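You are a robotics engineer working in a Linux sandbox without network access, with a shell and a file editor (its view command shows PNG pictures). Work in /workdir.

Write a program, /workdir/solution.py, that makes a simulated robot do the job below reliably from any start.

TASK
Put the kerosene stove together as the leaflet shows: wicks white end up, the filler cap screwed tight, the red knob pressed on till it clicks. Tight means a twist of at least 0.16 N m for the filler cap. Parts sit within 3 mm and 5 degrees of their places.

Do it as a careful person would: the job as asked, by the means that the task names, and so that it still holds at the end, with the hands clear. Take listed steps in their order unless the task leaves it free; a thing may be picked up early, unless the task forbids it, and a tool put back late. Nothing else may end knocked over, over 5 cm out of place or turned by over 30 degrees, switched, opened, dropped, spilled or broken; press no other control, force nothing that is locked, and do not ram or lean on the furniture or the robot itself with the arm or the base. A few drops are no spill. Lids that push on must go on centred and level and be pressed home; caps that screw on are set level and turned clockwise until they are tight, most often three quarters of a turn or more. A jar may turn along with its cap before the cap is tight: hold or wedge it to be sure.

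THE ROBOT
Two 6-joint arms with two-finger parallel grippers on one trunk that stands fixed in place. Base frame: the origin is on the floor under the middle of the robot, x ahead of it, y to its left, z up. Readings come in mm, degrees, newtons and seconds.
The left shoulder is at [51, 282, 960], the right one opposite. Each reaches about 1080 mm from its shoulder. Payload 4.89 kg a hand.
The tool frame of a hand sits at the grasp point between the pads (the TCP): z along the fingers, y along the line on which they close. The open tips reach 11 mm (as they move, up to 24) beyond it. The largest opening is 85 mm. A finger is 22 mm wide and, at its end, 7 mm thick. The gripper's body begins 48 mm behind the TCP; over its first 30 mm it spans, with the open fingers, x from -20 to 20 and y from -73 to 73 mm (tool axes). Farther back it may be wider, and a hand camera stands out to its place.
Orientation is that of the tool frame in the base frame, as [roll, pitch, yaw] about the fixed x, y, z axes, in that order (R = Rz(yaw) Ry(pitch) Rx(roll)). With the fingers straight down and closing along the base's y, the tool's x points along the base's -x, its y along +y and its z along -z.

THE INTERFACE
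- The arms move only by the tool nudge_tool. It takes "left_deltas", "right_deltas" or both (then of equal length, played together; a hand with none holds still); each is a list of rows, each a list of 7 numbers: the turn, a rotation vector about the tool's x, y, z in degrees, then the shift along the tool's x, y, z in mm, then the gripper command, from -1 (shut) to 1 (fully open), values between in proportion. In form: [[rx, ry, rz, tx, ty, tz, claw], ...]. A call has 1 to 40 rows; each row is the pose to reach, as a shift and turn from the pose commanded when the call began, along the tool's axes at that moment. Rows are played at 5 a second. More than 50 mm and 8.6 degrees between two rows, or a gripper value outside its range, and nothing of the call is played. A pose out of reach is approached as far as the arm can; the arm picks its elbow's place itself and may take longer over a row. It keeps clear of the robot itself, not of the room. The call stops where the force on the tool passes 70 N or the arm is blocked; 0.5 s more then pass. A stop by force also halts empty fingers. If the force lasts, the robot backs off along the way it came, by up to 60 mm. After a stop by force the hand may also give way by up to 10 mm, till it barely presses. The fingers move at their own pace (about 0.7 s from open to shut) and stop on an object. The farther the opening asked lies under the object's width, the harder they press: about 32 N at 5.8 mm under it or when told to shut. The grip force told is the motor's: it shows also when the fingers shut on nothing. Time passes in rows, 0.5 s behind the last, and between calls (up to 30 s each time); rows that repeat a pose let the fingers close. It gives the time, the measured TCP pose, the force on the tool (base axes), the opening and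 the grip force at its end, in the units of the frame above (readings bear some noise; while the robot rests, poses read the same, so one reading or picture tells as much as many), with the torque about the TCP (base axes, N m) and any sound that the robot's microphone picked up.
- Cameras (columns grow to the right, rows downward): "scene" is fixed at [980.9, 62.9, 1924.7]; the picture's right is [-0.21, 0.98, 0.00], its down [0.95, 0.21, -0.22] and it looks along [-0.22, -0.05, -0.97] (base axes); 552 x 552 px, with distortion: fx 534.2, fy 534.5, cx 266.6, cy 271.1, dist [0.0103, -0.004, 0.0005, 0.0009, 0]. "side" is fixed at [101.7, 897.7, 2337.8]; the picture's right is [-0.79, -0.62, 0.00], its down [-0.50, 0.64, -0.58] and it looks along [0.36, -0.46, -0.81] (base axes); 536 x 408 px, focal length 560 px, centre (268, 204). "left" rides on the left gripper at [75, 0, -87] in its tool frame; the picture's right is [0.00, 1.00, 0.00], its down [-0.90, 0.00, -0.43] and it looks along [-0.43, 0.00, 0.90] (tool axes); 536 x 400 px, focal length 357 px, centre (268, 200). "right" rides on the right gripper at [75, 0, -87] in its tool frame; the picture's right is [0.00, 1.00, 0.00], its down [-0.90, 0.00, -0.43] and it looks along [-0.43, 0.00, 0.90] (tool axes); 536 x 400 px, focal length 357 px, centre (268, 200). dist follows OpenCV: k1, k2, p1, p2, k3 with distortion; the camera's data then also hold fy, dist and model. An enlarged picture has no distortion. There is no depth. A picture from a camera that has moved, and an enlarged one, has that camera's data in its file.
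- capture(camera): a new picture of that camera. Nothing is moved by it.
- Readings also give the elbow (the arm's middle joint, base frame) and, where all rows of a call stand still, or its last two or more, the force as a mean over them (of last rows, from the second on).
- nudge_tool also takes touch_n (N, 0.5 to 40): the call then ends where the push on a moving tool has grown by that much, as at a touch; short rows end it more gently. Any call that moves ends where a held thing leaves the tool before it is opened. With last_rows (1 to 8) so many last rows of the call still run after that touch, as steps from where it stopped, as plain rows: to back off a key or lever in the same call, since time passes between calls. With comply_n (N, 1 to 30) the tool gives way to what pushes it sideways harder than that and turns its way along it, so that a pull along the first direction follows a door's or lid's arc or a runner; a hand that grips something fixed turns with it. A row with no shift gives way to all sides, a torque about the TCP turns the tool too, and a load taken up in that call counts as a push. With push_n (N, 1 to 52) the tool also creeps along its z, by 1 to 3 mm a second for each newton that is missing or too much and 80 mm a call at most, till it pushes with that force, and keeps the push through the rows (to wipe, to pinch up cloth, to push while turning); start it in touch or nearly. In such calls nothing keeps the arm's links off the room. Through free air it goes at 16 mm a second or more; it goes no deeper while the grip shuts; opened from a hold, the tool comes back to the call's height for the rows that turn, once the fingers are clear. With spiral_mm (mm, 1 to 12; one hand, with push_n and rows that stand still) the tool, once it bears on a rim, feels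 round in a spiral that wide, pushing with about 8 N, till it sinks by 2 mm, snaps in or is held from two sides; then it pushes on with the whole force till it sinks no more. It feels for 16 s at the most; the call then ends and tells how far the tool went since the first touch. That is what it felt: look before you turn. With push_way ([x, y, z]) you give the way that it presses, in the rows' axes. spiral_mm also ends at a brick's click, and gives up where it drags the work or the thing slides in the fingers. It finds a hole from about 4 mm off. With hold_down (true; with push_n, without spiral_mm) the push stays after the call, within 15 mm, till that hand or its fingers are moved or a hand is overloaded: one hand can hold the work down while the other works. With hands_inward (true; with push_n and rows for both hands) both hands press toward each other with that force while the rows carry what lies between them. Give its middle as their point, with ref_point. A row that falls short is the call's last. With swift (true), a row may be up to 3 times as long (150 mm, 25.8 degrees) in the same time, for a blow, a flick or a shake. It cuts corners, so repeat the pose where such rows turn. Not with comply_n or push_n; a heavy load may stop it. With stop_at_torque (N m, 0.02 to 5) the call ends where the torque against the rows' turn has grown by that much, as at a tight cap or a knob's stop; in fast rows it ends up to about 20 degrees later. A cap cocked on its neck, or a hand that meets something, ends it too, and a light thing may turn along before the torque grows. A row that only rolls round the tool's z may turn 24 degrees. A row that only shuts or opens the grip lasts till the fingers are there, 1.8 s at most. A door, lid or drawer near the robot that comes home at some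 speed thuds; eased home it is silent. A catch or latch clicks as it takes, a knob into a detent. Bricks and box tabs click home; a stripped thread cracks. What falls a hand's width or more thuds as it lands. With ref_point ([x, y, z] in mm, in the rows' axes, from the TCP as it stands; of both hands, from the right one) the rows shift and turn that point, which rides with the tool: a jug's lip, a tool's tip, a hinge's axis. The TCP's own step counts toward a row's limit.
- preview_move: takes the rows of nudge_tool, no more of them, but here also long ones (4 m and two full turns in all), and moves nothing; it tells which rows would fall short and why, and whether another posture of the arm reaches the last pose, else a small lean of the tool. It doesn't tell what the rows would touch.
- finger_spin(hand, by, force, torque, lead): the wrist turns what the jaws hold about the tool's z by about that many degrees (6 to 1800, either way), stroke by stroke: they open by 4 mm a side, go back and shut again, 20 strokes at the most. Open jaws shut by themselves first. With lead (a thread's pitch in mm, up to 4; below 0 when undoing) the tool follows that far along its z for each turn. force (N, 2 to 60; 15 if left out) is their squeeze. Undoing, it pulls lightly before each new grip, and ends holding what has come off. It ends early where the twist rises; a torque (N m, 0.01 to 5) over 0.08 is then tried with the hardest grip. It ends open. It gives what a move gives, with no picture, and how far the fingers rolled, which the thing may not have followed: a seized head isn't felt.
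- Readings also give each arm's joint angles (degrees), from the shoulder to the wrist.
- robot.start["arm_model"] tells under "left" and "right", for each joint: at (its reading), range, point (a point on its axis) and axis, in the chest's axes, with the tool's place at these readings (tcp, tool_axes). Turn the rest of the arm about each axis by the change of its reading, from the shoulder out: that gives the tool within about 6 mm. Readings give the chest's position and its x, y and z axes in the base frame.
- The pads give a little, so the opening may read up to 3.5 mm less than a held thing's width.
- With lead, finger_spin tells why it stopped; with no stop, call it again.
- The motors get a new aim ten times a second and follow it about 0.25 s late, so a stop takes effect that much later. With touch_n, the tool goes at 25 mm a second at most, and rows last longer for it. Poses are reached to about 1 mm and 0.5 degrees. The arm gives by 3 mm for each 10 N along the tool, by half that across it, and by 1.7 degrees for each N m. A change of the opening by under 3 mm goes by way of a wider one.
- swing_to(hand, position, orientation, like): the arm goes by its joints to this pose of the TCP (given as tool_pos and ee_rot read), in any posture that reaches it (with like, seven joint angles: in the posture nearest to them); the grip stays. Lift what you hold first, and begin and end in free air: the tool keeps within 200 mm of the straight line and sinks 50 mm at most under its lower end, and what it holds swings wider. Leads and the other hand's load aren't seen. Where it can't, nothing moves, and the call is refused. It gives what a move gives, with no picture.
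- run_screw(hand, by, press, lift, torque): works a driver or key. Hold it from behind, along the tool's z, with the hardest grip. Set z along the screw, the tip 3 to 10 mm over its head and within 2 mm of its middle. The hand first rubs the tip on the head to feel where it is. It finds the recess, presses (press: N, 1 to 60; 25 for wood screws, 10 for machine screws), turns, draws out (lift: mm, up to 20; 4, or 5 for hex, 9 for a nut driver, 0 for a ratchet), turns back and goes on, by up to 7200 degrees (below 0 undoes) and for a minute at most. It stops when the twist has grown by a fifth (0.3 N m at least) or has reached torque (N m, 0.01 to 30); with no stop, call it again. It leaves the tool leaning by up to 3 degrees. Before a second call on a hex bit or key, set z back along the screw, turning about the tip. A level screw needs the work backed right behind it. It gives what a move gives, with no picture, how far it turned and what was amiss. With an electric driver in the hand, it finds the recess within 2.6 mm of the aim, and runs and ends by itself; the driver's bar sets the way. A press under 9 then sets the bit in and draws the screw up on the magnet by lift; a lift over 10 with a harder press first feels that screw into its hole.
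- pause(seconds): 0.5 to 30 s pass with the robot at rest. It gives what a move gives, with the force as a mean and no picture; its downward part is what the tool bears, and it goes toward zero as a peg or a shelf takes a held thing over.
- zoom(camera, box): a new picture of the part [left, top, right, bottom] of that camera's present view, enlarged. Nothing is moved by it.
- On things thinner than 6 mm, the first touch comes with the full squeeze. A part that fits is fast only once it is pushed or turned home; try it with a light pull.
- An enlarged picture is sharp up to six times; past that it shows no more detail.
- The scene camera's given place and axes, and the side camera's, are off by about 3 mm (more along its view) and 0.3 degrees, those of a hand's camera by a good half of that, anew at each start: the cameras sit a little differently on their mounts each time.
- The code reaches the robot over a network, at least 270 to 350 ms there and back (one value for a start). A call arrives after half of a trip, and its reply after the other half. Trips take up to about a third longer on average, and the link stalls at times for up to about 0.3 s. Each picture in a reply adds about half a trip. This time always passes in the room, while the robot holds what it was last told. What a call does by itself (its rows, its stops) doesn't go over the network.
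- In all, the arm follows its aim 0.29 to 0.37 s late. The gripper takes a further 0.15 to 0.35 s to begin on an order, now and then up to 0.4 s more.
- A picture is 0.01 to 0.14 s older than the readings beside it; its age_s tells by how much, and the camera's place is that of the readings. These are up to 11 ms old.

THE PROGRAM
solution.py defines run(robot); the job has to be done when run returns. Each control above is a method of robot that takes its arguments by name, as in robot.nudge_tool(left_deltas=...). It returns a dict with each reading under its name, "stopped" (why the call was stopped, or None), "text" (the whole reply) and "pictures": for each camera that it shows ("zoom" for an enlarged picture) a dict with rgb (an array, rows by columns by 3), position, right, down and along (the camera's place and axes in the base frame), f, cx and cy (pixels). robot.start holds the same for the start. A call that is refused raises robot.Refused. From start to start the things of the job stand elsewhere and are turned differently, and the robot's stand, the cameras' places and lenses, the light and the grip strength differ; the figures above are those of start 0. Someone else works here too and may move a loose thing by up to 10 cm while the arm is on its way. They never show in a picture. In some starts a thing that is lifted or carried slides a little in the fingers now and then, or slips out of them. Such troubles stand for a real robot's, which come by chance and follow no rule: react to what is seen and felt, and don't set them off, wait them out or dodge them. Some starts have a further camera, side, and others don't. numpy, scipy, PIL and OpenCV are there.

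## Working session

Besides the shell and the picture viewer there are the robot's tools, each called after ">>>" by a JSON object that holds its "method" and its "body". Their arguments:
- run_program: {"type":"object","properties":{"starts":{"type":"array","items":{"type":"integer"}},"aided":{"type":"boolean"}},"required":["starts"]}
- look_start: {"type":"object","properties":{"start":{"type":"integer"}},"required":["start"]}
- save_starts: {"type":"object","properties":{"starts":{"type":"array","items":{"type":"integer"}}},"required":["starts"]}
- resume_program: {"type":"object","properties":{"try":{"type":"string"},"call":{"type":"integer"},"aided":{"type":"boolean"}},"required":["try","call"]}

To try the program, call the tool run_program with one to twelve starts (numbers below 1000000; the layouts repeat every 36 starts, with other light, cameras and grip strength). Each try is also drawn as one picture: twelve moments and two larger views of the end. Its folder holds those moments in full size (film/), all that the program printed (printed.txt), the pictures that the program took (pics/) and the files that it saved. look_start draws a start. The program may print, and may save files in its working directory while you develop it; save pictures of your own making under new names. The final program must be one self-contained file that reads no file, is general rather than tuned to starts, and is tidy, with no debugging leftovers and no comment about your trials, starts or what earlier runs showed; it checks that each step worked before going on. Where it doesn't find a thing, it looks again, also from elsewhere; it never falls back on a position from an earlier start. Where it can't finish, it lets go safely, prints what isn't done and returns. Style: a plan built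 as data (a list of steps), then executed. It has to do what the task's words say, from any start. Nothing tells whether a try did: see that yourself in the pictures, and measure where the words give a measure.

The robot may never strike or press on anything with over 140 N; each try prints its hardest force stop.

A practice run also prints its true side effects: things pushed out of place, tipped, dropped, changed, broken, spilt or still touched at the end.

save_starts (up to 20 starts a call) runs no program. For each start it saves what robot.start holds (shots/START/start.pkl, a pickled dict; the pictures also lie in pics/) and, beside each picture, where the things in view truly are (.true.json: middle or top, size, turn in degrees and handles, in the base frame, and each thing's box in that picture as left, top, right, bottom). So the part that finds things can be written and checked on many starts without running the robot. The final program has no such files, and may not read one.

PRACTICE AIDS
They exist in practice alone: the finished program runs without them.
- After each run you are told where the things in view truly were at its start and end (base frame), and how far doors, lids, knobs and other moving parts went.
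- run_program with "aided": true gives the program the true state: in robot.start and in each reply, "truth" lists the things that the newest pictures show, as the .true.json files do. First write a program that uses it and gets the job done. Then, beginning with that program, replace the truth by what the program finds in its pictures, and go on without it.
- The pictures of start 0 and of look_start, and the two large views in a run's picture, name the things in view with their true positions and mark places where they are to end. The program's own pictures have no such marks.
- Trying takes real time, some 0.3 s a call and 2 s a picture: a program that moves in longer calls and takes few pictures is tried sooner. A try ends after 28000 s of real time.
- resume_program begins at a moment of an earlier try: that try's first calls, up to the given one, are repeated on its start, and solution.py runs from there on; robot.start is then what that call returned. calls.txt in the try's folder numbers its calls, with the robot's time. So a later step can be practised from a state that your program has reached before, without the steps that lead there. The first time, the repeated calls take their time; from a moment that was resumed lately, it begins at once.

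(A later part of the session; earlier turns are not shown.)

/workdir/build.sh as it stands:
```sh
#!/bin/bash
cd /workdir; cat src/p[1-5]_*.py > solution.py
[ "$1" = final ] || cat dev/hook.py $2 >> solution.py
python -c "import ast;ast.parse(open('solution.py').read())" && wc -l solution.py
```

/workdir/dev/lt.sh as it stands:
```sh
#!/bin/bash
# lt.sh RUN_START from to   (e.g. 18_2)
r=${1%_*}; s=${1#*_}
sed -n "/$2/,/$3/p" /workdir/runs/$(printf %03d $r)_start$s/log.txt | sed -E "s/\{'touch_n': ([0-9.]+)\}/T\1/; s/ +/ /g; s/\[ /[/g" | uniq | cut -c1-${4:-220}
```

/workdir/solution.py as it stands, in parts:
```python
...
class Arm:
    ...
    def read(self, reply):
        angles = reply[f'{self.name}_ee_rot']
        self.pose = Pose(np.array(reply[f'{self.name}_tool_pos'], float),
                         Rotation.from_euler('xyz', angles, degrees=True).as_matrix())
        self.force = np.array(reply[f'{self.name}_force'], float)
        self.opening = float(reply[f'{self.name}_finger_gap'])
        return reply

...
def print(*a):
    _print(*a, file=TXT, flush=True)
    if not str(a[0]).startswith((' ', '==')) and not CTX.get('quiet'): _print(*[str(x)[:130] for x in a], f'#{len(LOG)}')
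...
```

```bash
cd /workdir; dev/lt.sh 29_36 "== put wick 6" "== put wick 8" 200 | grep -v "see \(tank\|heat\|pan\|post\|outer\|inner\)" | grep -v "LEAD" | head -130
```

```text
== put wick 6 in (506s real, call 262)
 263r t622 n13 [692.4 -258.6 906.5] F[-0.2 -0.1 -0.5] g21.8/0 
 see wick block [111] 1.00/39 [677.2 -236.7 740.0 lean 0.0 yaw 86.8]
 see flame spreader [111] 0.69/97 [784.4 -260.5 740.0 lean 0.0 yaw 0.0]
 265r t627 n16 [691.8 -258.4 832.9] F[-0.6 -0.2 -0.7] g21.8/0 T4 
 see wick block [112] 0.93/27 [677.3 -236.0 740.0 lean 0.0 yaw 87.1]
 see wick [112] 0.76/42 [695.6 -255.3 745.0 lean 0.9 yaw 87.1]
 see flame spreader [112] 0.33/49 [782.9 -260.7 740.0 lean 0.0 yaw 0.0]
put wick 6 in: the flame spreader seems to have been moved
 267l t631 n11 [404.7 330.8 1038.3] F[-0.1 -0.6 0.5] g85.5/0 
 268r t633 n1 [690.1 -256.3 854.2] F[-1. -1.1 0.4] g21.8/0 
 269r t636 n14 [402.3 -329.2 1040. ] F[0.1 0.4 -0.4] g21.8/0 
 see wick block [117] 1.00/42 [676.4 -238.5 740.0 lean 0.0 yaw 86.8]
 see flame spreader [119] 0.97/97 [784.2 -261.4 740.0 lean 0.0 yaw 0.0]
 279r t648 n14 [692.3 -260.7 854.1] F[-0.7 0.6 -1.1] g21.8/0 
 see wick block [122] 0.94/34 [676.9 -236.2 740.0 lean 0.0 yaw 87.0]
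 281r t651 n6 [691.9 -257.4 833.4] F[0.2 0.1 -0.3] g21.8/0 T4 
 see wick block [123] 0.86/28 [677.1 -236.3 740.0 lean 0.0 yaw 87.1]
 see wick [123] 0.74/42 [695.4 -255.8 745.0 lean 1.0 yaw 87.1]
 283r t655 n9 [691.5 -257.7 796.2] F[0.3 0.1 -0.5] g21.8/0 T4 
 284r t657 n2 [691.5 -257.7 796.4] F[-0.6 0.2 0.6] g7.6/30 
 GRASP wick right head 47 tilt 8 gap 7.6 hold [3.5 -0. 51.3]
 285r t659 n6 [691.2 -258.1 828.1] F[-0.9 0. 0. ] g7.6/30 T12 
 286r t661 n4 [692.9 -257.8 934.5] F[0. -0.5 -0.4] g7.6/30 
 287r t663 n13 [749.2 -111.9 934.1] F[0.2 -1.6 0.3] g0.1/24 heard: thud | stopped in row 8 (right hand): the held thing left the tool; the commanded pose is now the measured one
put wick 6 in: the wick slipped out of the fingers
 288r t664 n3 [749. -113.9 1019.9] F[0.5 -0.7 1.2] g0.1/24 
 289r t669 n16 [401. -334.9 1038.6] F[-0.2 0. 0.3] g0.1/24 
 see wick block [128] 1.00/42 [676.6 -238.5 740.0 lean 0.0 yaw 86.9]
 see flame spreader [130] 0.95/97 [784.5 -261.3 740.0 lean 0.0 yaw 0.0]
 299r t678 n11 [674.4 -265.1 1036.2] F[0.3 0.2 0. ] g84.7/0 
 301r t681 n8 [581.9 -190.5 1021.5] F[-0.3 0.1 0.1] g84.7/0 
 303r t685 n14 [628.9 -372.8 1020.3] F[0.1 0.6 0. ] g84.7/0 
 see wick [133, 134, 135] 0.21/126 [694.7 -257.9 745.0 lean 5.0 yaw 86.8]
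 305r t689 n10 [402.6 -331.7 1039.3] F[-0.6 -0.7 -0.3] g84.7/0 
 315r t706 n11 [662.2 -196.3 1075.7] F[0.4 0.3 -0.3] g84.7/0 
 317r t710 n8 [562.2 -133.4 1040.3] F[-0.7 0.2 0.2] g84.7/0 
 319r t714 n14 [629.8 -308.7 1040.1] F[0.1 0.3 -0.1] g84.7/0 
 see wick [145, 146, 147] 0.70/174 [708.1 -202.7 759.2 lean 85.8 yaw -123.3]
 see wick [145, 146, 147] 0.72/174 [708.0 -202.9 759.6 lean 86.2 yaw -124.1]
 see wick [145, 146, 147] 0.70/174 [708.1 -202.7 759.2 lean 85.8 yaw -123.3]
 see wick [145, 146, 147] 0.69/156 [667.1 -192.7 762.4 lean 92.7 yaw -64.2]
 see wick [145, 146, 147] 0.71/156 [667.1 -192.8 762.4 lean 92.7 yaw -66.1]
 see wick [145, 146, 147] 0.69/156 [667.1 -192.7 762.4 lean 92.7 yaw -64.2]
 see wick [145, 146, 147] 0.70/174 [708.1 -202.7 759.2 lean 85.8 yaw -123.3]
 see wick [145, 146, 147] 0.72/174 [708.1 -202.9 759.1 lean 85.5 yaw -120.8]
 see wick [145, 146, 147] 0.69/174 [708.1 -202.7 759.2 lean 85.8 yaw -119.6]
 see wick [145, 146, 147] 0.72/174 [708.1 -202.9 759.1 lean 85.5 yaw -120.8]
 see wick [145, 146, 147] 0.69/156 [667.1 -192.8 762.4 lean 92.6 yaw 70.9]
 see wick [145, 146, 147] 0.71/156 [667.0 -192.8 762.4 lean 92.6 yaw 70.8]
 see wick [145, 146, 147] 0.69/156 [667.1 -192.8 762.4 lean 92.6 yaw 70.9]
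 see wick [145, 146, 147] 0.72/174 [708.1 -202.9 759.1 lean 85.5 yaw -120.8]
 see wick [145, 146, 147] 0.69/174 [708.1 -202.8 759.1 lean 85.7 yaw -115.7]
 see wick [145, 146, 147] 0.68/174 [708.1 -202.7 759.4 lean 86.0 yaw -114.8]
 see wick [145, 146, 147] 0.69/174 [708.1 -202.8 759.1 lean 85.7 yaw -115.7]
 see wick [145, 146, 147] 0.69/156 [667.1 -192.7 762.4 lean 92.7 yaw 72.3]
 see wick [145, 146, 147] 0.71/156 [667.1 -192.8 762.4 lean 92.7 yaw 72.5]
 see wick [145, 146, 147] 0.69/156 [667.1 -192.7 762.4 lean 92.7 yaw 72.3]
 see wick [145, 146, 147] 0.69/174 [708.1 -202.8 759.1 lean 85.7 yaw -115.7]
 see wick [145, 146, 147] 0.73/174 [708.1 -203.0 759.1 lean 85.5 yaw -115.4]
 see wick [145, 146, 147] 0.68/174 [708.1 -202.7 759.2 lean 85.9 yaw -114.2]
 see wick [145, 146, 147] 0.73/174 [708.1 -203.0 759.1 lean 85.5 yaw -115.4]
 see wick [145, 146, 147] 0.71/156 [667.1 -192.7 762.4 lean 92.9 yaw 69.0]
 see wick [145, 146, 147] 0.71/156 [667.1 -192.8 762.4 lean 92.7 yaw 69.5]
 see wick [145, 146, 147] 0.71/156 [667.1 -192.7 762.4 lean 92.9 yaw 69.0]
 see wick [145, 146, 147] 0.70/174 [708.1 -202.7 759.2 lean 85.8 yaw -123.3]
 see wick [145, 146, 147] 0.72/174 [708.1 -202.9 759.1 lean 85.5 yaw -120.8]
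 see wick [145, 146, 147] 0.69/174 [708.1 -202.8 759.1 lean 85.7 yaw -115.7]
 see wick [145, 146, 147] 0.73/174 [708.1 -203.0 759.1 lean 85.5 yaw -115.4]
found wick on None [687 -197 760] lean 85 to 166 
 321r t728 n11 [689. -293.4 842. ] F[0. 0. 0.2] g22.2/0 
 see wick block [148] 0.90/51 [677.7 -236.9 740.0 lean 0.0 yaw 87.0]
 see wick [148] 0.67/42 [693.8 -292.0 745.0 lean 1.2 yaw 87.0]
 323r t730 n3 [689.6 -291.1 832.3] F[0. 0. 0.1] g22.2/0 T4 
 324r t733 n9 [689.7 -290.8 796.3] F[0. -0.5 -0.5] g22.2/0 T4 
 325r t735 n2 [689.7 -290.9 796.3] F[-0.3 -0.5 0.2] g7.7/30 
 GRASP wick right head -3 tilt 9 gap 7.7 hold [3.9 0. 51.3]
 326r t737 n6 [689.9 -291.4 828.5] F[-0.4 0.1 1. ] g7.7/30 T12 
 327r t739 n4 [688.8 -290.5 932.3] F[0.4 -0.2 -0.6] g7.7/30 
 328r t743 n14 [817. 59.2 931.5] F[1. -0.2 0.3] g7.7/30 
 329l t746 n11 [671.9 264.3 1089. ] F[0.8 -0.2 0.3] g85.5/0 
 331r t750 n7 [816.7 60.2 902.8] F[-1.1 -0.2 0.5] g7.7/30 T4 
 see wick [150, 151] 0.88/49 [820.2 59.5 852.5 lean 1.0 yaw 78.1]
 HELD wick True slid [0.3 -0.2 -0.8] turn [-0. -0.8 0. ] 
 334r t752 n2 [817.9 60.6 902.6] F[-0.4 0.4 0.1] g7.7/30 
 335r t758 n24 [817.8 60.6 876.5] F[0.4 -0.8 0.1] g7.7/30 T4 TOUCH@22
 336r t759 n2 [817.8 60.6 876.5] F[-0.1 0.4 -0.9] g16.8/0 
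 337r t761 n5 [817.2 60.3 914.4] F[-0.1 0.3 0.8] g16.8/0 
 see wick [152, 153] 0.81/80 [819.3 60.5 825.0 lean 1.8 yaw 178.0]
 see wick [152, 153] 0.81/80 [819.2 60.5 825.0 lean 1.7 yaw 178.0]
 see wick [152, 153] 0.81/80 [819.3 60.5 825.0 lean 1.8 yaw 178.0]
 SITS wick True [-1.2 1.1 -0. ] lean 1.8
== put wick 7 in (666s real, call 339)
 340r t768 n15 [601.9 -251.1 1013.5] F[-0.2 0.2 0.1] g85.2/0 
 342r t772 n8 [502.4 -183.5 976.5] F[-0.2 0.2 0.6] g85.2/0 
 344r t776 n14 [558.1 -361.2 978.8] F[-0.1 -0.8 0.4] g85.2/0 
 see wick [154, 155, 156] 0.73/162 [619.1 -265.2 742.7 lean 88.8 yaw 13.9]
 see wick [154, 155, 156] 0.77/162 [619.5 -265.2 742.1 lean 87.7 yaw 27.2]
 see wick [154, 155, 156] 0.65/168 [619.2 -223.0 743.6 lean 91.3 yaw -166.7]
 see wick [154, 155, 156] 0.65/168 [619.2 -223.0 743.6 lean 91.1 yaw -176.8]
 see wick [154, 155, 156] 0.65/168 [619.2 -223.0 743.6 lean 91.3 yaw -166.7]
 see wick [154, 155, 156] 0.77/162 [619.5 -265.2 742.1 lean 87.7 yaw 27.2]
 346r t782 n10 [617. -199.4 825.3] F[-0.4 0.4 0. ] g21.7/0 
 see wick [157] 0.84/56 [619.2 -264.7 742.0 lean 87.5 yaw 27.9]
 see wick block [157] 1.00/40 [677.4 -236.3 740.0 lean 0.0 yaw 87.0]
 see flame spreader [157] 0.74/61 [785.2 -259.2 740.0 lean 0.0 yaw 0.0]
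 348r t785 n8 [614.2 -200. 791.8] F[0. 0. 0.1] g21.7/0 T4 
 see wick [158] 0.72/58 [619.1 -264.6 741.8 lean 87.3 yaw 30.1]
 see wick block [158] 1.00/36 [677.4 -236.3 740.0 lean 0.0 yaw 86.9]
 350r t788 n9 [616. -220.3 771.5] F[-0.5 0.1 0.7] g21.7/0 T4 TOUCH@9
 351r t790 n4 [614.4 -199.8 792.7] F[-0.4 0.5 0.4] g21.7/0 
put wick 7 in: the fingers met something above the wick
 352l t793 n11 [398.8 331.5 1037.3] F[0.2 -0.4 0.6] g85.5/0 
 353r t795 n1 [614.8 -202.1 814.7] F[-0.4 -0.8 0.7] g21.7/0 
 354r t798 n14 [398.1 -329.2 1040.3] F[-0.2 0.2 0.5] g21.7/0 
 see wick block [163] 0.98/42 [677.6 -239.9 740.0 lean 0.0 yaw 86.9]
 see flame spreader [165] 0.96/97 [784.2 -261.4 740.0 lean 0.0 yaw 0.0]
 364r t808 n9 [603.4 -249.3 1014.6] F[-0.4 0.4 -0.4] g85.3/0 
 366r t812 n8 [502.7 -182.7 980.4] F[-0.6 0.2 -0.1] g85.3/0 
 368r t816 n14 [557.3 -359.9 976.6] F[-0.9 -0.4 -0.5] g85.3/0 
 see wick [168, 169, 170] 0.79/162 [619.0 -264.8 743.2 lean 89.3 yaw 2.0]
 see wick [168, 169, 170] 0.79/162 [618.9 -264.8 743.2 lean 89.4 yaw 1.7]
 see wick [168, 169, 170] 0.79/162 [619.0 -264.8 743.2 lean 89.3 yaw 2.0]
 see wick [168, 169, 170] 0.70/168 [619.3 -222.7 743.5 lean 90.1 yaw 179.7]
 see wick [168, 169, 170] 0.72/168 [619.3 -222.6 743.4 lean 89.6 yaw 178.0]
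 see wick [168, 169, 170] 0.70/168 [619.3 -222.7 743.5 lean 90.1 yaw 179.7]
 see wick [168, 169, 170] 0.79/162 [619.0 -264.8 743.2 lean 89.3 yaw 2.0]
 370r t822 n10 [614.6 -199.8 824.2] F[0.7 -0.4 0.6] g21.5/0 
 see wick [171] 0.76/58 [618.8 -264.5 743.0 lean 89.2 yaw 2.5]
 see wick block [171] 1.00/40 [678.3 -237.6 740.0 lean 0.0 yaw 86.8]
```

```bash
cd /workdir; dev/lt.sh 29_36 " 370r" "== put wick 8" 200 | grep -v "see \(tank\|heat\|pan\|post\|outer\|inner\|flame\)" | grep -v "LEAD" | head -70; python dev/lv.py 29_36 "[112,157,158,169]" 2 1.3
```

```text
 370r t822 n10 [614.6 -199.8 824.2] F[0.7 -0.4 0.6] g21.5/0 
 see wick [171] 0.76/58 [618.8 -264.5 743.0 lean 89.2 yaw 2.5]
 see wick block [171] 1.00/40 [678.3 -237.6 740.0 lean 0.0 yaw 86.8]
 372r t826 n8 [616.2 -199.8 791.8] F[0.3 -0.5 -0.2] g21.5/0 T4 
 see wick [172] 0.78/58 [618.7 -264.5 742.8 lean 89.0 yaw 3.0]
 see wick block [172] 1.00/36 [678.0 -237.4 740.0 lean 0.0 yaw 86.9]
 374r t829 n9 [616.1 -219.4 770.9] F[-0.2 -0.2 -0.8] g21.5/0 T4 TOUCH@9
 375r t831 n4 [615.8 -198.8 792.3] F[-0.2 -0.6 -1.5] g21.5/0 
put wick 7 in: the fingers met something above the wick
 376r t832 n1 [614.9 -197.7 816.2] F[-0.7 0. -0.6] g21.5/0 
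 377r t836 n14 [403.8 -330.7 1039.2] F[-0.7 0.8 0.1] g21.5/0 
 see wick block [177] 0.98/42 [678.6 -242.4 740.0 lean 0.0 yaw 86.9]
 387r t846 n9 [601.8 -252.4 1013.8] F[0. 0.1 -0.2] g84.9/0 
 389r t849 n8 [503.1 -182. 979.2] F[0.5 -0.6 0.2] g84.9/0 
 391r t853 n14 [557.5 -360.1 979.3] F[0. 0.1 -0.8] g84.9/0 
 see wick [182, 183, 184] 0.80/162 [619.2 -264.9 742.9 lean 89.1 yaw 1.2]
 see wick [182, 183, 184] 0.80/162 [619.2 -264.9 742.9 lean 89.2 yaw 1.2]
 see wick [182, 183, 184] 0.80/162 [619.2 -264.9 742.9 lean 89.1 yaw 1.2]
 see wick [182, 183, 184] 0.74/168 [619.6 -222.8 743.0 lean 89.3 yaw 177.8]
 see wick [182, 183, 184] 0.76/168 [619.7 -222.7 742.9 lean 88.7 yaw 176.4]
 see wick [182, 183, 184] 0.74/168 [619.6 -222.8 743.0 lean 89.3 yaw 177.8]
 see wick [182, 183, 184] 0.80/162 [619.2 -264.9 742.9 lean 89.1 yaw 1.2]
 393r t859 n10 [614.6 -192.2 842.1] F[-0.5 0.4 -1. ] g21.6/0 
 see wick [185] 0.81/43 [618.7 -264.9 742.8 lean 89.0 yaw 1.4]
 see wick block [185] 1.00/39 [679.3 -239.8 740.0 lean 0.0 yaw 86.9]
 395r t863 n12 [614.7 -195.2 790.5] F[-0.9 0. -0.6] g21.6/0 T4 
 see wick [186] 0.74/58 [618.5 -264.8 740.9 lean 84.3 yaw 10.0]
 see wick block [186] 1.00/36 [678.9 -239.9 740.0 lean 0.0 yaw 87.0]
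 397r t865 n3 [618.6 -197.3 793. ] F[0.4 -0.5 0.4] g21.6/0 T4 
 398r t868 n9 [617.8 -221. 766.9] F[0.2 -0.8 0. ] g21.6/0 T4 
 399r t870 n6 [617.7 -221.9 765.3] F[-0.5 -0.4 0.1] g21.6/0 T2 TOUCH@5
 400r t871 n2 [617.7 -221.9 765.3] F[-0.4 -0.2 0.8] g21.6/0 
 401r t873 n2 [617.5 -221.8 765.4] F[-0.4 0.1 1.1] g7.5/30 
 GRASP wick right head 90 tilt 41 gap 7.5 hold [16.1 0. 46.6]
 402r t875 n6 [619. -222.4 796.9] F[0.6 -0.2 -0.3] g7.5/29 T12 
 403r t878 n5 [617.7 -220.3 932.8] F[-1. -0.9 0.5] g7.5/30 
 404r t886 n37 [771.8 66.4 933.1] F[-0.4 -0.4 -1.1] g7.5/30 
 405l t889 n11 [645.1 298.2 1116.9] F[0.3 -0.4 -0.9] g85.5/0 
 407r t893 n9 [771.5 68.9 896.7] F[-0.4 -0.4 0.4] g7.5/29 T4 
 see wick [188, 189] 0.74/42 [789.7 60.4 851.5 lean 1.9 yaw -52.1]
 see wick [188, 189] 0.79/42 [789.5 60.4 851.6 lean 2.0 yaw -52.1]
 HELD wick True slid [0.3 -0. 0. ] turn [1.4 -0.8 -1.3] 
 410r t896 n2 [772.5 68. 897.7] F[1.1 0.2 -0.4] g7.5/29 
 411r t901 n25 [773. 67.6 870.5] F[1.2 -0.5 0.6] g7.5/30 T4 TOUCH@23
 412r t903 n2 [773. 67.6 870.6] F[0.6 -0.3 -0.4] g17.0/0 
 413r t905 n5 [772. 65.6 907.9] F[-0.7 0.2 -0.1] g17.0/0 
 see wick [190, 191] 0.88/76 [790.5 60.7 825.3 lean 0.3 yaw 178.1]
 see wick [190, 191] 0.89/76 [790.5 60.7 825.3 lean 0.2 yaw 178.1]
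 see wick [190, 191] 0.88/76 [790.5 60.7 825.3 lean 0.3 yaw 178.1]
 SITS wick True [-0.2 0.2 0.3] lean 0.3
== put wick 8 in (767s real, call 415)
(1040, 1394, 3)
```

View /tmp/v.png

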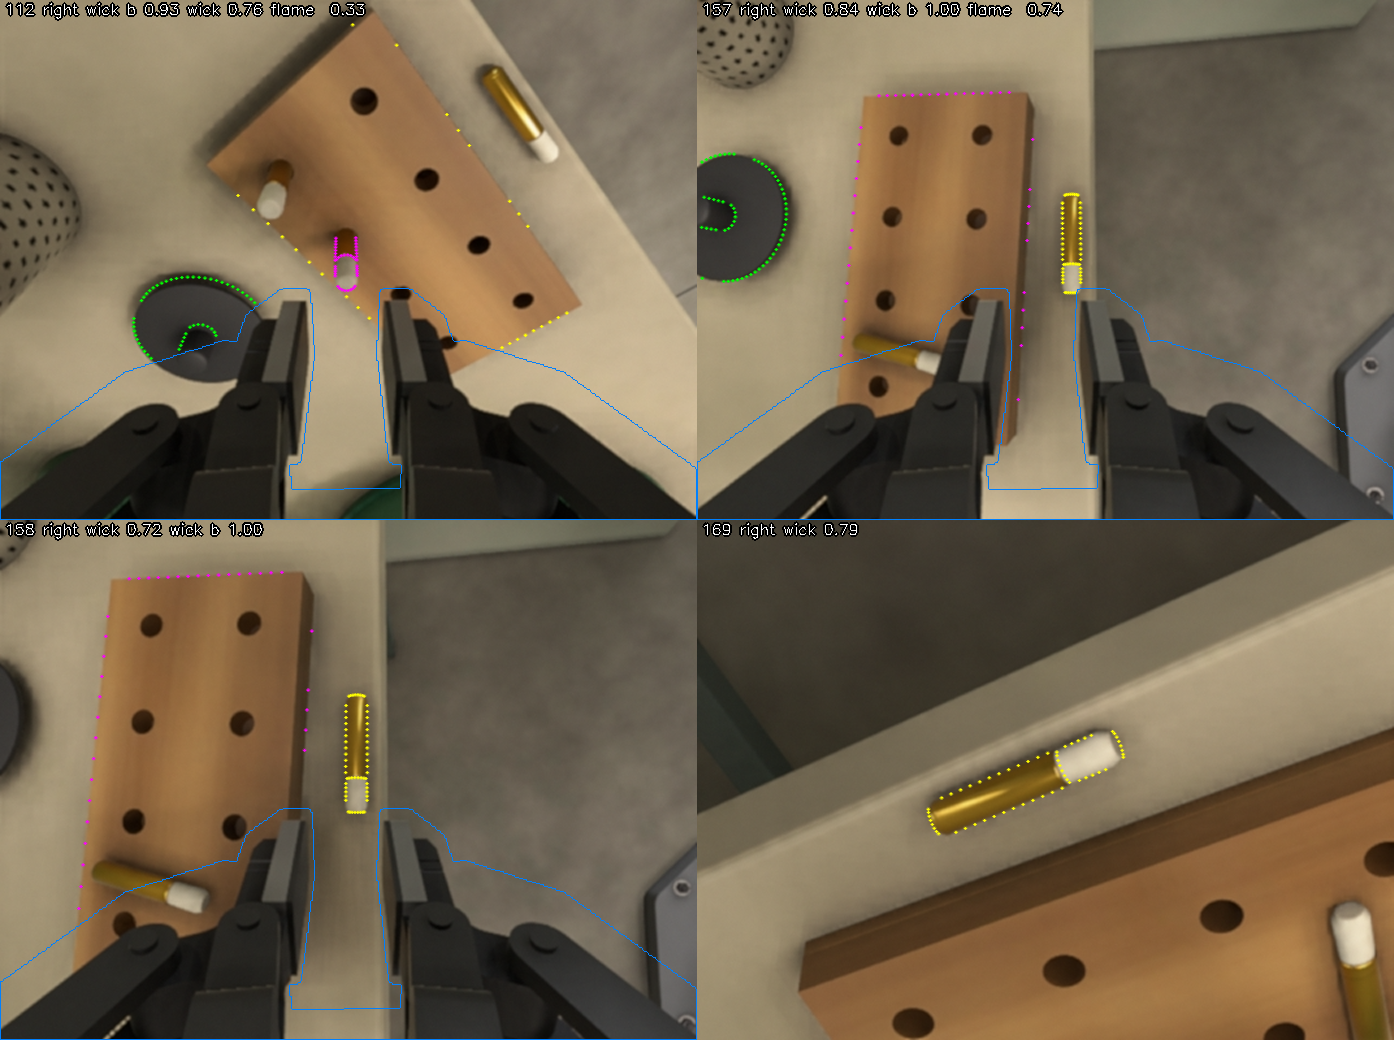

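```bash
cd /workdir; dev/lt.sh 29_40 "== lay the pan" "== take" 230 | grep -v "see \(tank\|heat\|wick\|post\|outer\|inner\|flame\)" | head -90
```

```text
== lay the pan support on (941s real, call 523)
 524l t1234 n17 [842.5 452.6 987.4] F[-0.1 -0.1 0.7] g85.2/0 
 see pan support [204] 0.86/201 [879.8 375.9 740.0 lean 0.0 yaw 24.9]
 526l t1244 n39 [846.5 451.3 800.5] F[0.1 1. 0.3] g85.2/0 T4 
 see pan support [205] 0.05/80 [879.2 377.4 740.0 lean 0.0 yaw 29.8]
lay the pan support on: the pan support is not where it was expected
 528l t1247 n8 [846.3 451.2 1019.1] F[0.3 -0.1 0.1] g85.2/0 
 529l t1252 n19 [400. 329. 1039.6] F[-0.1 1.2 0.2] g85.2/0 
 530r t1256 n12 [399.5 -330.9 1040.6] F[-0.9 0.2 0.3] g85.2/0 
 survey pan support [[828, 304]]
 see pan support [210] 0.93/218 [829.1 305.0 740.0 lean 0.0 yaw 27.9]
 536l t1265 n17 [790.2 378.7 800.1] F[-0.6 1. 0.7] g85.2/0 
 see pan support [211] 0.83/82 [829.9 304.4 740.0 lean 0.0 yaw 27.8]
 538l t1267 n2 [791.4 377.8 800.3] F[-0.2 -0.6 0.3] g85.2/0 T4 
 539l t1270 n9 [792.6 377.5 764.6] F[-0.2 -0.3 0.5] g85.2/0 T4 
 540l t1272 n2 [792.2 377.7 764.8] F[-1.2 0.3 0.7] g66.1/35 
 GRASP pan support left head 28 tilt 0 gap 66.1 hold [1.3 -83. 25. ]
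 541l t1275 n6 [791.9 378. 796.4] F[-0.6 -1. 0.4] g0.0/27 T12 stopped in row 6 (left hand): the held thing left the tool; the commanded pose is now the measured one
lay the pan support on: the pan support slipped out of the fingers
 542l t1278 n8 [792.1 378.7 1020.3] F[0. -0.6 -0.3] g0.0/27 
 543l t1282 n17 [399.3 329.1 1040.6] F[-0.4 0. -0.8] g0.0/27 
 survey pan support [[829, 303]]
 see pan support [216] 0.93/218 [828.9 303.8 740.0 lean 0.0 yaw 27.8]
 549l t1292 n17 [788.9 375.9 799.2] F[0.6 -0.1 0.1] g85.3/0 
 see pan support [217] 0.79/87 [829.8 303.0 740.0 lean 0.0 yaw 27.7]
 551l t1294 n2 [791.1 375.6 799.6] F[-0.2 1. 0.6] g85.3/0 T4 
 552l t1297 n9 [791.1 376. 764.1] F[-1.1 -0.9 0. ] g85.3/0 T4 
 553l t1300 n2 [791. 376.3 764.3] F[-1.5 -0.1 0. ] g65.9/34 
 GRASP pan support left head 28 tilt 0 gap 65.9 hold [-0.4 -83. 24. ]
 554l t1303 n6 [791.6 375.8 796. ] F[0.5 -1. -0.7] g0.0/26 T12 stopped in row 6 (left hand): the held thing left the tool; the commanded pose is now the measured one
lay the pan support on: the pan support slipped out of the fingers
 555l t1306 n8 [790.7 375.2 1020. ] F[0.2 -0.4 -0.4] g0.0/26 
 556l t1310 n17 [399.3 330.9 1038.4] F[-0.4 -0.3 0.5] g0.0/26 
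 survey pan support [[828, 305]]
 see pan support [222] 0.94/217 [828.7 304.8 740.0 lean 0.0 yaw 27.6]
 562l t1320 n17 [790.1 378.6 801.3] F[0.6 -0.3 -0.8] g85.2/0 
 see pan support [223] 0.88/85 [829.5 304.3 740.0 lean 0.0 yaw 27.6]
 564l t1323 n2 [791.2 378.1 800.4] F[-0.3 -0.8 -0.3] g85.2/0 T4 
 565l t1326 n9 [790.1 376.7 763.7] F[-0.2 -0.2 -0.4] g85.2/0 T4 
 566l t1328 n2 [790. 376.9 762.5] F[0.1 -0.7 -0.1] g66.0/35 
 GRASP pan support left head 28 tilt 0 gap 66.0 hold [-1.3 -83. 23.6]
 567l t1330 n6 [791.4 377.5 794.8] F[0.2 -0.3 -4.7] g66.0/35 T12 
 568l t1333 n7 [791.4 378.4 998. ] F[-0.7 0.3 -4.4] g66.0/35 
 569l t1337 n13 [800.2 90. 1000.4] F[0.4 -0.2 -4.7] g66.0/34 
 570r t1340 n12 [703. -218. 1093.2] F[0.2 0.1 0. ] g85.2/0 
 572l t1342 n2 [801.3 91.6 997.2] F[0.7 0.4 -3.9] g66.0/34 T4 
 see pan support [225, 226] 0.69/240 [840.5 18.3 975.7 lean 0.5 yaw 27.6]
 see pan support [225, 226] 0.70/240 [840.5 18.3 975.7 lean 0.5 yaw 27.6]
 see pan support [225, 226] 0.69/240 [840.5 18.3 975.7 lean 0.5 yaw 27.6]
 HELD pan support True slid [0.7 -0.2 -1.9] turn [-0.1 0. 0. ] 
 575l t1348 n2 [800.6 91.8 995.1] F[-0.1 0. -4.5] g66.0/34 
 576l t1349 n2 [800.8 91. 994.6] F[0. 0.4 -5. ] g66.0/35 
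 577l t1354 n21 [801.3 90.7 972.5] F[0. -0.3 -1.8] g66.0/35 T3 TOUCH@18
 578l t1356 n2 [801. 91.1 972.9] F[-0.9 -0.2 -0.5] g80.5/0 
 579l t1358 n5 [801.6 90.5 1012.5] F[0.9 0.2 0. ] g80.5/0 
 see pan support [227, 228] 0.68/237 [840.8 17.8 950.8 lean 0.1 yaw -152.1]
 SITS pan support True [0.2 -0.3 -0.2] lean 0.1
== take the hands away (1024s real, call 581)
```

```bash
cd /workdir; dev/lt.sh 29_42 "== bring the tank" "== press" 200 | head -70 | grep -v "see \(pan\|heat\|wick\|post\|outer\|inner\|flame\|red\|filler\)"
```

```text
== bring the tank within reach (29s real, call 13)
 14l t24 n19 [846.1 70.3 1018.1] F[0.9 0. -0.2] g85.3/0 
 see tank [12] 0.94/539 [908.3 43.6 740.1 lean 0.3 yaw 178.9]
 16l t29 n9 [901. 75.5 941.5] F[-0.1 0.9 1.1] g85.3/0 
 see tank [13] 0.88/476 [912.0 41.4 739.8 lean 0.3 yaw 178.9]
 18l t32 n9 [867.6 59.6 917.5] F[-0.3 0.4 0. ] g85.3/0 
 see tank [14] 0.91/458 [908.4 43.1 739.5 lean 0.1 yaw 178.9]
 20l t36 n9 [877.1 24.2 941.6] F[-0.3 -0.2 -0.5] g85.3/0 
 see tank [15] 0.94/479 [905.1 41.9 739.7 lean 0.3 yaw 178.9]
 22l t41 n14 [768.7 274.2 1092.6] F[-0.1 -0.9 -0.2] g85.3/0 
 see tank [16] 0.94/496 [912.2 42.8 738.8 lean 0.1 yaw 178.9]
 see tank [12] 0.91/539 [908.4 38.8 740.0 lean 0.0 yaw 178.6]
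 see tank [13] 0.87/476 [908.4 38.8 740.0 lean 0.0 yaw 178.6]
 see tank [14] 0.91/457 [908.4 38.8 740.0 lean 0.0 yaw 178.6]
 see tank [15] 0.92/478 [908.4 38.8 740.0 lean 0.0 yaw 178.6]
 see tank [16] 0.93/496 [908.4 38.8 740.0 lean 0.0 yaw 178.6]
 CAL left [-0.4 -1.6 0.4] [-2.8 1. 0.5] [-0.08, -0.32, 0.16] [908.4 38.8 740.0 lean 0.0 yaw 178.6] scene [1.9 2.2 0. ]
 24l t47 n13 [908.1 38.4 892.1] F[0.3 0.5 0.2] g62.6/0 
 see tank [17] 0.89/320 [908.6 38.8 740.0 lean 0.0 yaw 178.6]
 26l t51 n8 [910. 38.5 861.5] F[0.6 -0.4 0.6] g62.6/0 T4 
 27l t53 n2 [910. 38.7 863.4] F[0.2 1.8 3.3] g48.0/44 
 GRASP tank left head -12 tilt 15 gap 48.0 hold [32.6 0. 117. ]
 28l t55 n3 [910.1 38.7 863.4] F[-1.5 -3.1 -9.7] g48.0/43 
 29l t59 n15 [815.2 9.4 863.6] F[7.5 2.4 -6.6] g48.0/43 
 30l t61 n3 [815. 9.4 863.6] F[2.1 3.9 3. ] g48.0/43 
 31l t63 n2 [814.9 9.5 863.6] F[-0.1 0.1 0.2] g63.1/0 
 32l t64 n4 [813.1 8.5 894.2] F[-0.3 0.8 0.4] g63.1/0 
 see tank [18] 0.90/339 [813.6 9.3 740.0 lean 0.0 yaw 179.3]
== calibrate the hand cameras (74s real, call 33)
 34l t71 n20 [398.6 329.9 1038.1] F[0.2 -0.3 0.4] g63.1/0 
 35r t76 n18 [766.5 -16.3 1023.7] F[-0.3 0.2 0.2] g85.0/0 
 see tank [19] 0.94/541 [811.0 10.4 739.4 lean 0.3 yaw 179.1]
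 37r t80 n9 [797.2 14.9 947.1] F[0.2 0.2 -0.2] g85.0/0 
 see tank [20] 0.90/485 [812.8 11.8 739.3 lean 0.2 yaw 179.1]
 39r t84 n9 [773.1 -13.6 917.6] F[0. -0.4 -0.2] g85.0/0 
 see tank [21] 0.14/457 [805.3 18.9 739.8 lean 0.2 yaw 176.8]
calibrate the hand cameras: the tank is not where it was expected
 41r t86 n4 [773. -13.9 1019.8] F[-0.9 0.3 0.7] g85.0/0 
 42r t91 n18 [400. -329. 1039.5] F[-0.1 0. -0.4] g85.0/0 
 survey tank [[881, 44]]
 see tank [32] 0.94/564 [883.9 46.5 740.0 lean 0.0 yaw 179.1]
 54l t105 n21 [887.2 46.9 922.2] F[-0.4 -0.1 0.6] g63.1/0 
 see tank [33] 0.87/375 [883.7 46.5 740.0 lean 0.0 yaw 179.4]
 56l t108 n8 [887.2 45.3 892.7] F[0.1 0.7 0.4] g63.1/0 T4 
 see tank [34] 0.86/382 [884.1 46.5 740.0 lean 0.0 yaw 179.3]
 58l t112 n8 [887.4 45.9 861.8] F[0.5 0. -0.3] g63.1/0 T4 
 59l t114 n2 [887.2 45.3 862.6] F[-0.2 -0.9 2.1] g48.9/43 
 GRASP tank left head -20 tilt 8 gap 48.9 hold [20. 0. 120.2]
 60l t116 n3 [887.2 45.3 862.6] F[-0.9 0.8 -10.3] g48.9/44 
 61l t119 n13 [817.7 6.5 862.8] F[5.5 1.9 -11.4] g48.9/44 
 62l t121 n3 [817.2 6.1 863. ] F[4.4 2. -0.6] g48.9/43 
 63l t123 n2 [815.3 5.3 860.9] F[-0.2 0.3 0.1] g62.5/0 
 64l t124 n4 [815.2 5.5 893.3] F[-0.8 0.1 -0.6] g62.5/0 
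 see tank [35] 0.83/390 [814.0 7.1 740.0 lean 0.0 yaw 178.7]
 66l t131 n20 [400.1 329.9 1039.8] F[-0.1 -0.1 0.1] g62.5/0 
 67r t136 n18 [767.6 -19.6 1023.5] F[-0.6 -0.5 0.5] g85.0/0 
 see tank [36] 0.95/542 [811.6 8.3 739.1 lean 0.3 yaw 178.5]
 69r t140 n9 [798.1 13.4 946.9] F[-0.5 -0.2 -0.4] g85.0/0 
 see tank [37] 0.89/485 [813.7 9.4 739.1 lean 0.2 yaw 178.5]
 71r t144 n9 [774.4 -15.6 917.7] F[-0.4 -0.2 0.5] g85.0/0 
 see tank [38] 0.95/461 [812.1 9.0 738.7 lean 0.2 yaw 178.6]
```

```bash
cd /workdir; for d in runs/02[3-9]_*; do grep -h "slipped out" $d/log.txt 2>/dev/null | sed -E 's/^[^:]*: the //; s/ slipped.*//' | tr '\n' ',' | sed "s|^|$(basename $d) |"; echo; done | grep -v '^$'; grep -h "GRASP pan" runs/02[3-9]_*/log.txt | awk '{print $4,$6,$8,$10,$12,$13,$14,$15}' | column -c 200
```

```text
024_start11 heat shield,heat shield,
024_start15 filler cap,
024_start2 wick,wick,
024_start4 wick,wick,
024_start7 outer chimney,
024_start8 wick,inner chimney,flame spreader,pan support,
025_start2 outer chimney,outer chimney,
025_start54 tank,tank,tank,
025_start8 outer chimney,heat shield,
027_start90 tank,tank,tank,
028_start54 tank,
029_start20 wick,
029_start36 wick,wick,flame spreader,outer chimney,
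029_start40 wick,pan support,pan support,
029_start45 outer chimney,bash: column: command not found
```

```bash
cd /workdir; python dev/lv.py 29_40 "[211,217,223,225]" 2 1.2
```

```text
(960, 1286, 3)
```

View /tmp/v.png

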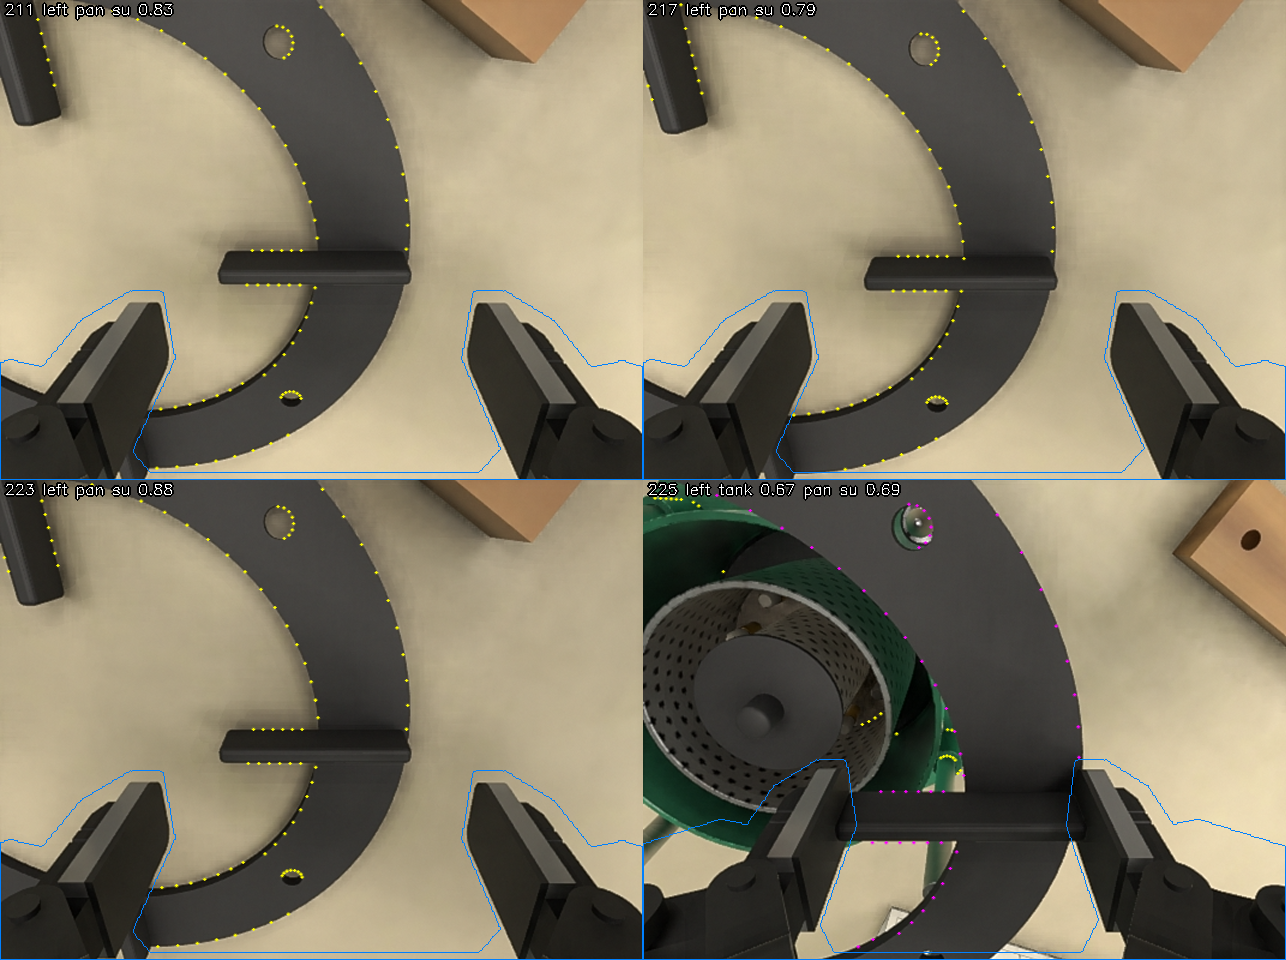

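```bash
cd /workdir; for d in runs/02[3-9]_*; do grep -h -B1 -A1 "GRASP pan" $d/log.txt 2>/dev/null | sed -E 's/ +/ /g; s/\[ /[/g' | awk -v n=$(basename $d) '/GRASP/{g=$0; getline; print n, p, substr(g,19), ($0 ~ /left the tool/ ? "SLIP":"")} {match($0,/g[0-9.]+\/[0-9]+/); p=substr($0,RSTART,RLENGTH)}' ; done
```

```text
023_start1 g66.1/38  left head 30 tilt 0 gap 66.1 hold [0.6 -83. 25.2] 
023_start14 g65.9/22  left head 1 tilt 8 gap 65.9 hold [1.6 -83. 23.5] 
023_start16 g65.9/24  left head 31 tilt 0 gap 65.9 hold [-0.5 -83. 23. ] 
023_start17 g65.9/33  left head 1 tilt 0 gap 65.9 hold [0.1 -83. 22.8] 
023_start18 g66.1/36  left head 4 tilt 22 gap 66.1 hold [7.2 -83. 25.5] 
023_start19 g66.2/23  left head 9 tilt 0 gap 66.2 hold [-0.1 -83. 24.5] 
023_start3 g66.0/33  left head 10 tilt 0 gap 66.0 hold [0.4 -83. 24.1] 
023_start9 g66.0/39  left head -18 tilt 0 gap 66.0 hold [0.4 -83. 24. ] 
024_start0 g66.0/32  left head -0 tilt 0 gap 66.0 hold [0.9 -83. 24.6] 
024_start10 g66.2/43  left head 13 tilt 0 gap 66.2 hold [0.7 -83. 24.1] 
024_start11 g65.8/29  left head -12 tilt 8 gap 65.8 hold [1.9 -83. 25.1] 
024_start12 g65.6/23  left head 27 tilt 0 gap 65.6 hold [0.7 -83. 23.2] 
024_start13 g66.2/39  left head 16 tilt 0 gap 66.2 hold [0.8 -83. 25.3] 
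024_start15 g65.6/41  left head 21 tilt 0 gap 65.6 hold [2.6 83. 24.5] 
024_start4 g66.2/33  left head 25 tilt 0 gap 66.2 hold [-0.7 -83. 24.9] 
024_start5 g66.1/40  left head 19 tilt 0 gap 66.1 hold [-0.3 -83. 23.8] 
024_start6 g65.6/22  left head -1 tilt 0 gap 65.6 hold [-0.5 -83. 23.5] 
024_start7 g66.0/32  left head 21 tilt 0 gap 66.0 hold [-0.6 -83. 24.3] 
024_start8 g66.3/30  left head -6 tilt 0 gap 66.3 hold [-0.8 83. 23.7] 
024_start8 g65.8/30  left head -8 tilt 0 gap 65.8 hold [-0.4 83. 24. ] 
025_start2 g65.8/33  left head 7 tilt 8 gap 65.8 hold [3.4 -83. 25.1] 
025_start39 g65.9/42  left head 9 tilt 0 gap 65.9 hold [0.9 -83. 24. ] 
025_start4 g66.3/33  left head 25 tilt 0 gap 66.3 hold [-0.7 -83. 25. ] 
025_start41 g66.1/22  left head 19 tilt 0 gap 66.1 hold [0.2 -83. 23.7] 
025_start43 g66.1/41  left head 20 tilt 0 gap 66.1 hold [-1.6 -83. 24.4] 
025_start46 g66.0/25  left head 14 tilt 0 gap 66.0 hold [0.8 -83. 24.1] 
025_start47 g66.1/38  left head -12 tilt 8 gap 66.1 hold [1.5 -83. 24.8] 
025_start49 g66.0/21  left head 16 tilt 0 gap 66.0 hold [1.2 -83. 24. ] 
025_start51 g66.2/36  left head 21 tilt 0 gap 66.2 hold [0.6 83. 24. ] 
025_start54 g66.3/24  left head 4 tilt 22 gap 66.3 hold [6.8 -83. 25.5] 
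025_start8 g65.7/30  left head -6 tilt 0 gap 65.7 hold [1. 83. 25.7] 
029_start20 g66.0/32  left head 1 tilt 8 gap 66.0 hold [2.2 -83. 23.9] 
029_start21 g65.8/22  left head -17 tilt 8 gap 65.8 hold [1.7 -83. 25.1] 
029_start22 g66.4/28  left head 6 tilt 0 gap 66.4 hold [1. -83. 23.7] 
029_start23 g66.0/34  left head -7 tilt 0 gap 66.0 hold [-0.1 -83. 24.1] 
029_start24 g66.0/23  left head 40 tilt 0 gap 66.0 hold [0.1 -83. 23.5] 
029_start25 g66.2/21  left head 44 tilt 0 gap 66.2 hold [0.6 -83. 23.8] 
029_start36 g66.2/30  left head -0 tilt 0 gap 66.2 hold [0.2 -83. 25. ] 
029_start37 g66.1/37  left head 30 tilt 0 gap 66.1 hold [-0.6 -83. 24.3] 
029_start40 g66.1/35  left head 28 tilt 0 gap 66.1 hold [1.3 -83. 25. ] SLIP
029_start40 g65.9/34  left head 28 tilt 0 gap 65.9 hold [-0.4 -83. 24. ] SLIP
029_start40 g66.0/35  left head 28 tilt 0 gap 66.0 hold [-1.3 -83. 23.6] 
029_start42 g66.2/44  left head -2 tilt 0 gap 66.2 hold [0.5 -83. 23.6] 
029_start45 g66.1/25  left head -17 tilt 0 gap 66.1 hold [0. -83. 23.3] 
029_start48 g65.9/31  left head 27 tilt 0 gap 65.9 hold [0.8 -83. 23.4] 
```

```bash
cd /workdir; ./build.sh final; awk 'length>118{print FILENAME": "FNR": "length}' src/*.py; python - <<'E'
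import ast,re,collections
s=open('/workdir/solution.py').read(); t=ast.parse(s)
names=[n.name for n in ast.walk(t) if isinstance(n,(ast.FunctionDef,ast.ClassDef))]
names+=[x.id for n in t.body if isinstance(n,ast.Assign) for x in ast.walk(n.targets[0]) if isinstance(x,ast.Name)]
names+=[a.asname or a.name for n in t.body if isinstance(n,(ast.Import,ast.ImportFrom)) for a in n.names]
names+=[n.attr for n in ast.walk(t) if isinstance(n,ast.Attribute) and isinstance(n.ctx,ast.Store)]
print([n for n in set(names) if len(re.findall(r'\b'+n+r'\b',s))<2])
import numpy as np
L=[len(l) for l in s.split('\n')]; print([(k,sum(l>k for l in L)) for k in (100,110,115,118,120)])
E
cat dev/ed.py; cat dev/lib.py
```

```text
1808 solution.py
src/p2_sight.py: 329: 119
src/p3_arm.py: 124: 121
src/p4_bench.py: 270: 124
['__call__', '__matmul__', 'run']
[(100, 101), (110, 20), (115, 8), (118, 3), (120, 2)]
"""usage: from ed import *; with ed('p4') as e: e(old, new)"""
import glob
class ed:
    def __init__(s, n): s.p = glob.glob(f'/workdir/src/{n}*.py')[0] if not n.endswith('.py') else n; s.s = open(s.p).read()
    def __enter__(s): return s
    def __exit__(s, t, *a):
        if t is None: open(s.p, 'w').write(s.s)
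    def __call__(s, a, b):
        assert s.s.count(a) == 1, (s.s.count(a), a); s.s = s.s.replace(a, b)
    def span(s, a, b, new):
        i = s.s.index(a); j = s.s.index(b, i) if b else len(s.s); s.s = s.s[:i] + new + s.s[j:]
import pickle, glob, sys
exec(''.join(open(f'/workdir/src/{f}').read() for f in ('p1_parts.py', 'p2_sight.py', 'p3_arm.py', 'p4_bench.py', 'p5_job.py')))
np.set_printoptions(suppress=True, precision=2, linewidth=200)
def load(run): return pickle.load(open('/workdir/runs/%03d_start%s/log.pkl' % (int(run.split('_')[0]), run.split('_')[1]), 'rb'))
def view(L, i, k=-1):
    e = L[i]; v = View({**e['pic'], 'rgb': cv2.imdecode(e['png'], 1)}); v.id = i; v.slack = 0.35 if e['arm'] else 0.8
    if 'cam' in e: v.told = Pose(*e['cam'])
    if e['fits']:
        f = e['fits'][k]; v.told = Pose(*f['cam']); h, w = v.hidden.shape
        v.hidden = np.unpackbits(f['hidden'])[:h * w].reshape(h, w).copy()
    return v
def pose_of(L, i, k=-1): f = L[i]['fits'][k]; return Pose(f['p'], f['R'])
def draw(match, pose, s=1.5):
    ims = []
    for v in match.views:
        im = cv2.resize(v.rgb, None, fx=s, fy=s, interpolation=cv2.INTER_CUBIC)
        for t in Match(match.kind, [v], match.others).traces(pose):
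            for p in t[2]: cv2.circle(im, tuple(int(x) for x in np.round(((p + .5) * s - .5) * 16)), 14, (0, 255, 255), -1, cv2.LINE_AA, 4)
        ims.append(im)
    return ims
def sheet(ims, cols=3, name='/tmp/v.png', scale=1):
    H = max(i.shape[0] for i in ims); W = max(i.shape[1] for i in ims)
    out = np.zeros((-(-len(ims) // cols) * H, min(cols, len(ims)) * W, 3), np.uint8)
    for k, im in enumerate(ims):
        y, x = k // cols * H, k % cols * W; out[y:y + im.shape[0], x:x + im.shape[1]] = im
    cv2.imwrite(name, cv2.resize(out, None, fx=scale, fy=scale, interpolation=cv2.INTER_AREA)[..., ::-1])
def fitshape(make, par, views, pose, floor=-np.inf, reaches=(1.2, 0.8, 0.5, 0.4), free=(1, 1, 0, 0, 0, 0), fixed=()):
    """make(par) -> outline function with a constant number of points."""
    names = [n for n in par if n not in fixed]; x0 = np.array([par[n] for n in names], float); x = np.r_[np.zeros(6), x0]; free = np.array(free)
    def pts(x, v):
        P = moved(pose, x[:6] * free, pose.p); C = make({**par, **dict(zip(names, x[6:]))})(pose.inverse()(v.camera.p))
        return P(np.vstack(C)), P(np.vstack(C) + .1 * unit(np.vstack([np.gradient(c, axis=0) for c in C])))
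    for reach in reaches:
        obs = []
        for v in views:
            a, b = pts(x, v); pix = v.project(a); n = unit(v.project(b) - pix)[:, ::-1] * [1, -1]
            o, g = v.nearest_edges(pix, n, max(1.5, reach * v.scale(pose.p))); g &= v.shows(pix) & (a[:, 2] > floor)
            obs.append((v, pix + o[:, None] * n, n, g))
        res = lambda x: np.concatenate([((v.project(pts(x, v)[0]) - e) * n).sum(1)[g] / v.scale(pose.p) * 3 for v, e, n, g in obs] + [0.3 * (x[6:] - x0), 0.01 * x[:6]])
        x = least_squares(res, x, loss='cauchy', f_scale=reach, max_nfev=30).x
    par = {**par, **dict(zip(names, x[6:].round(2).tolist()))}; P = moved(pose, x[:6] * free, pose.p)
    m = Match(Kind('k', [], make(par)), views, floor)
    print(par, P.p, f'lean {P.lean:.1f} yaw {P.yaw:.1f} support', [round(Match(m.kind, [v], floor).support(P), 2) for v in views])
    return draw(m, P, 1.2)
```

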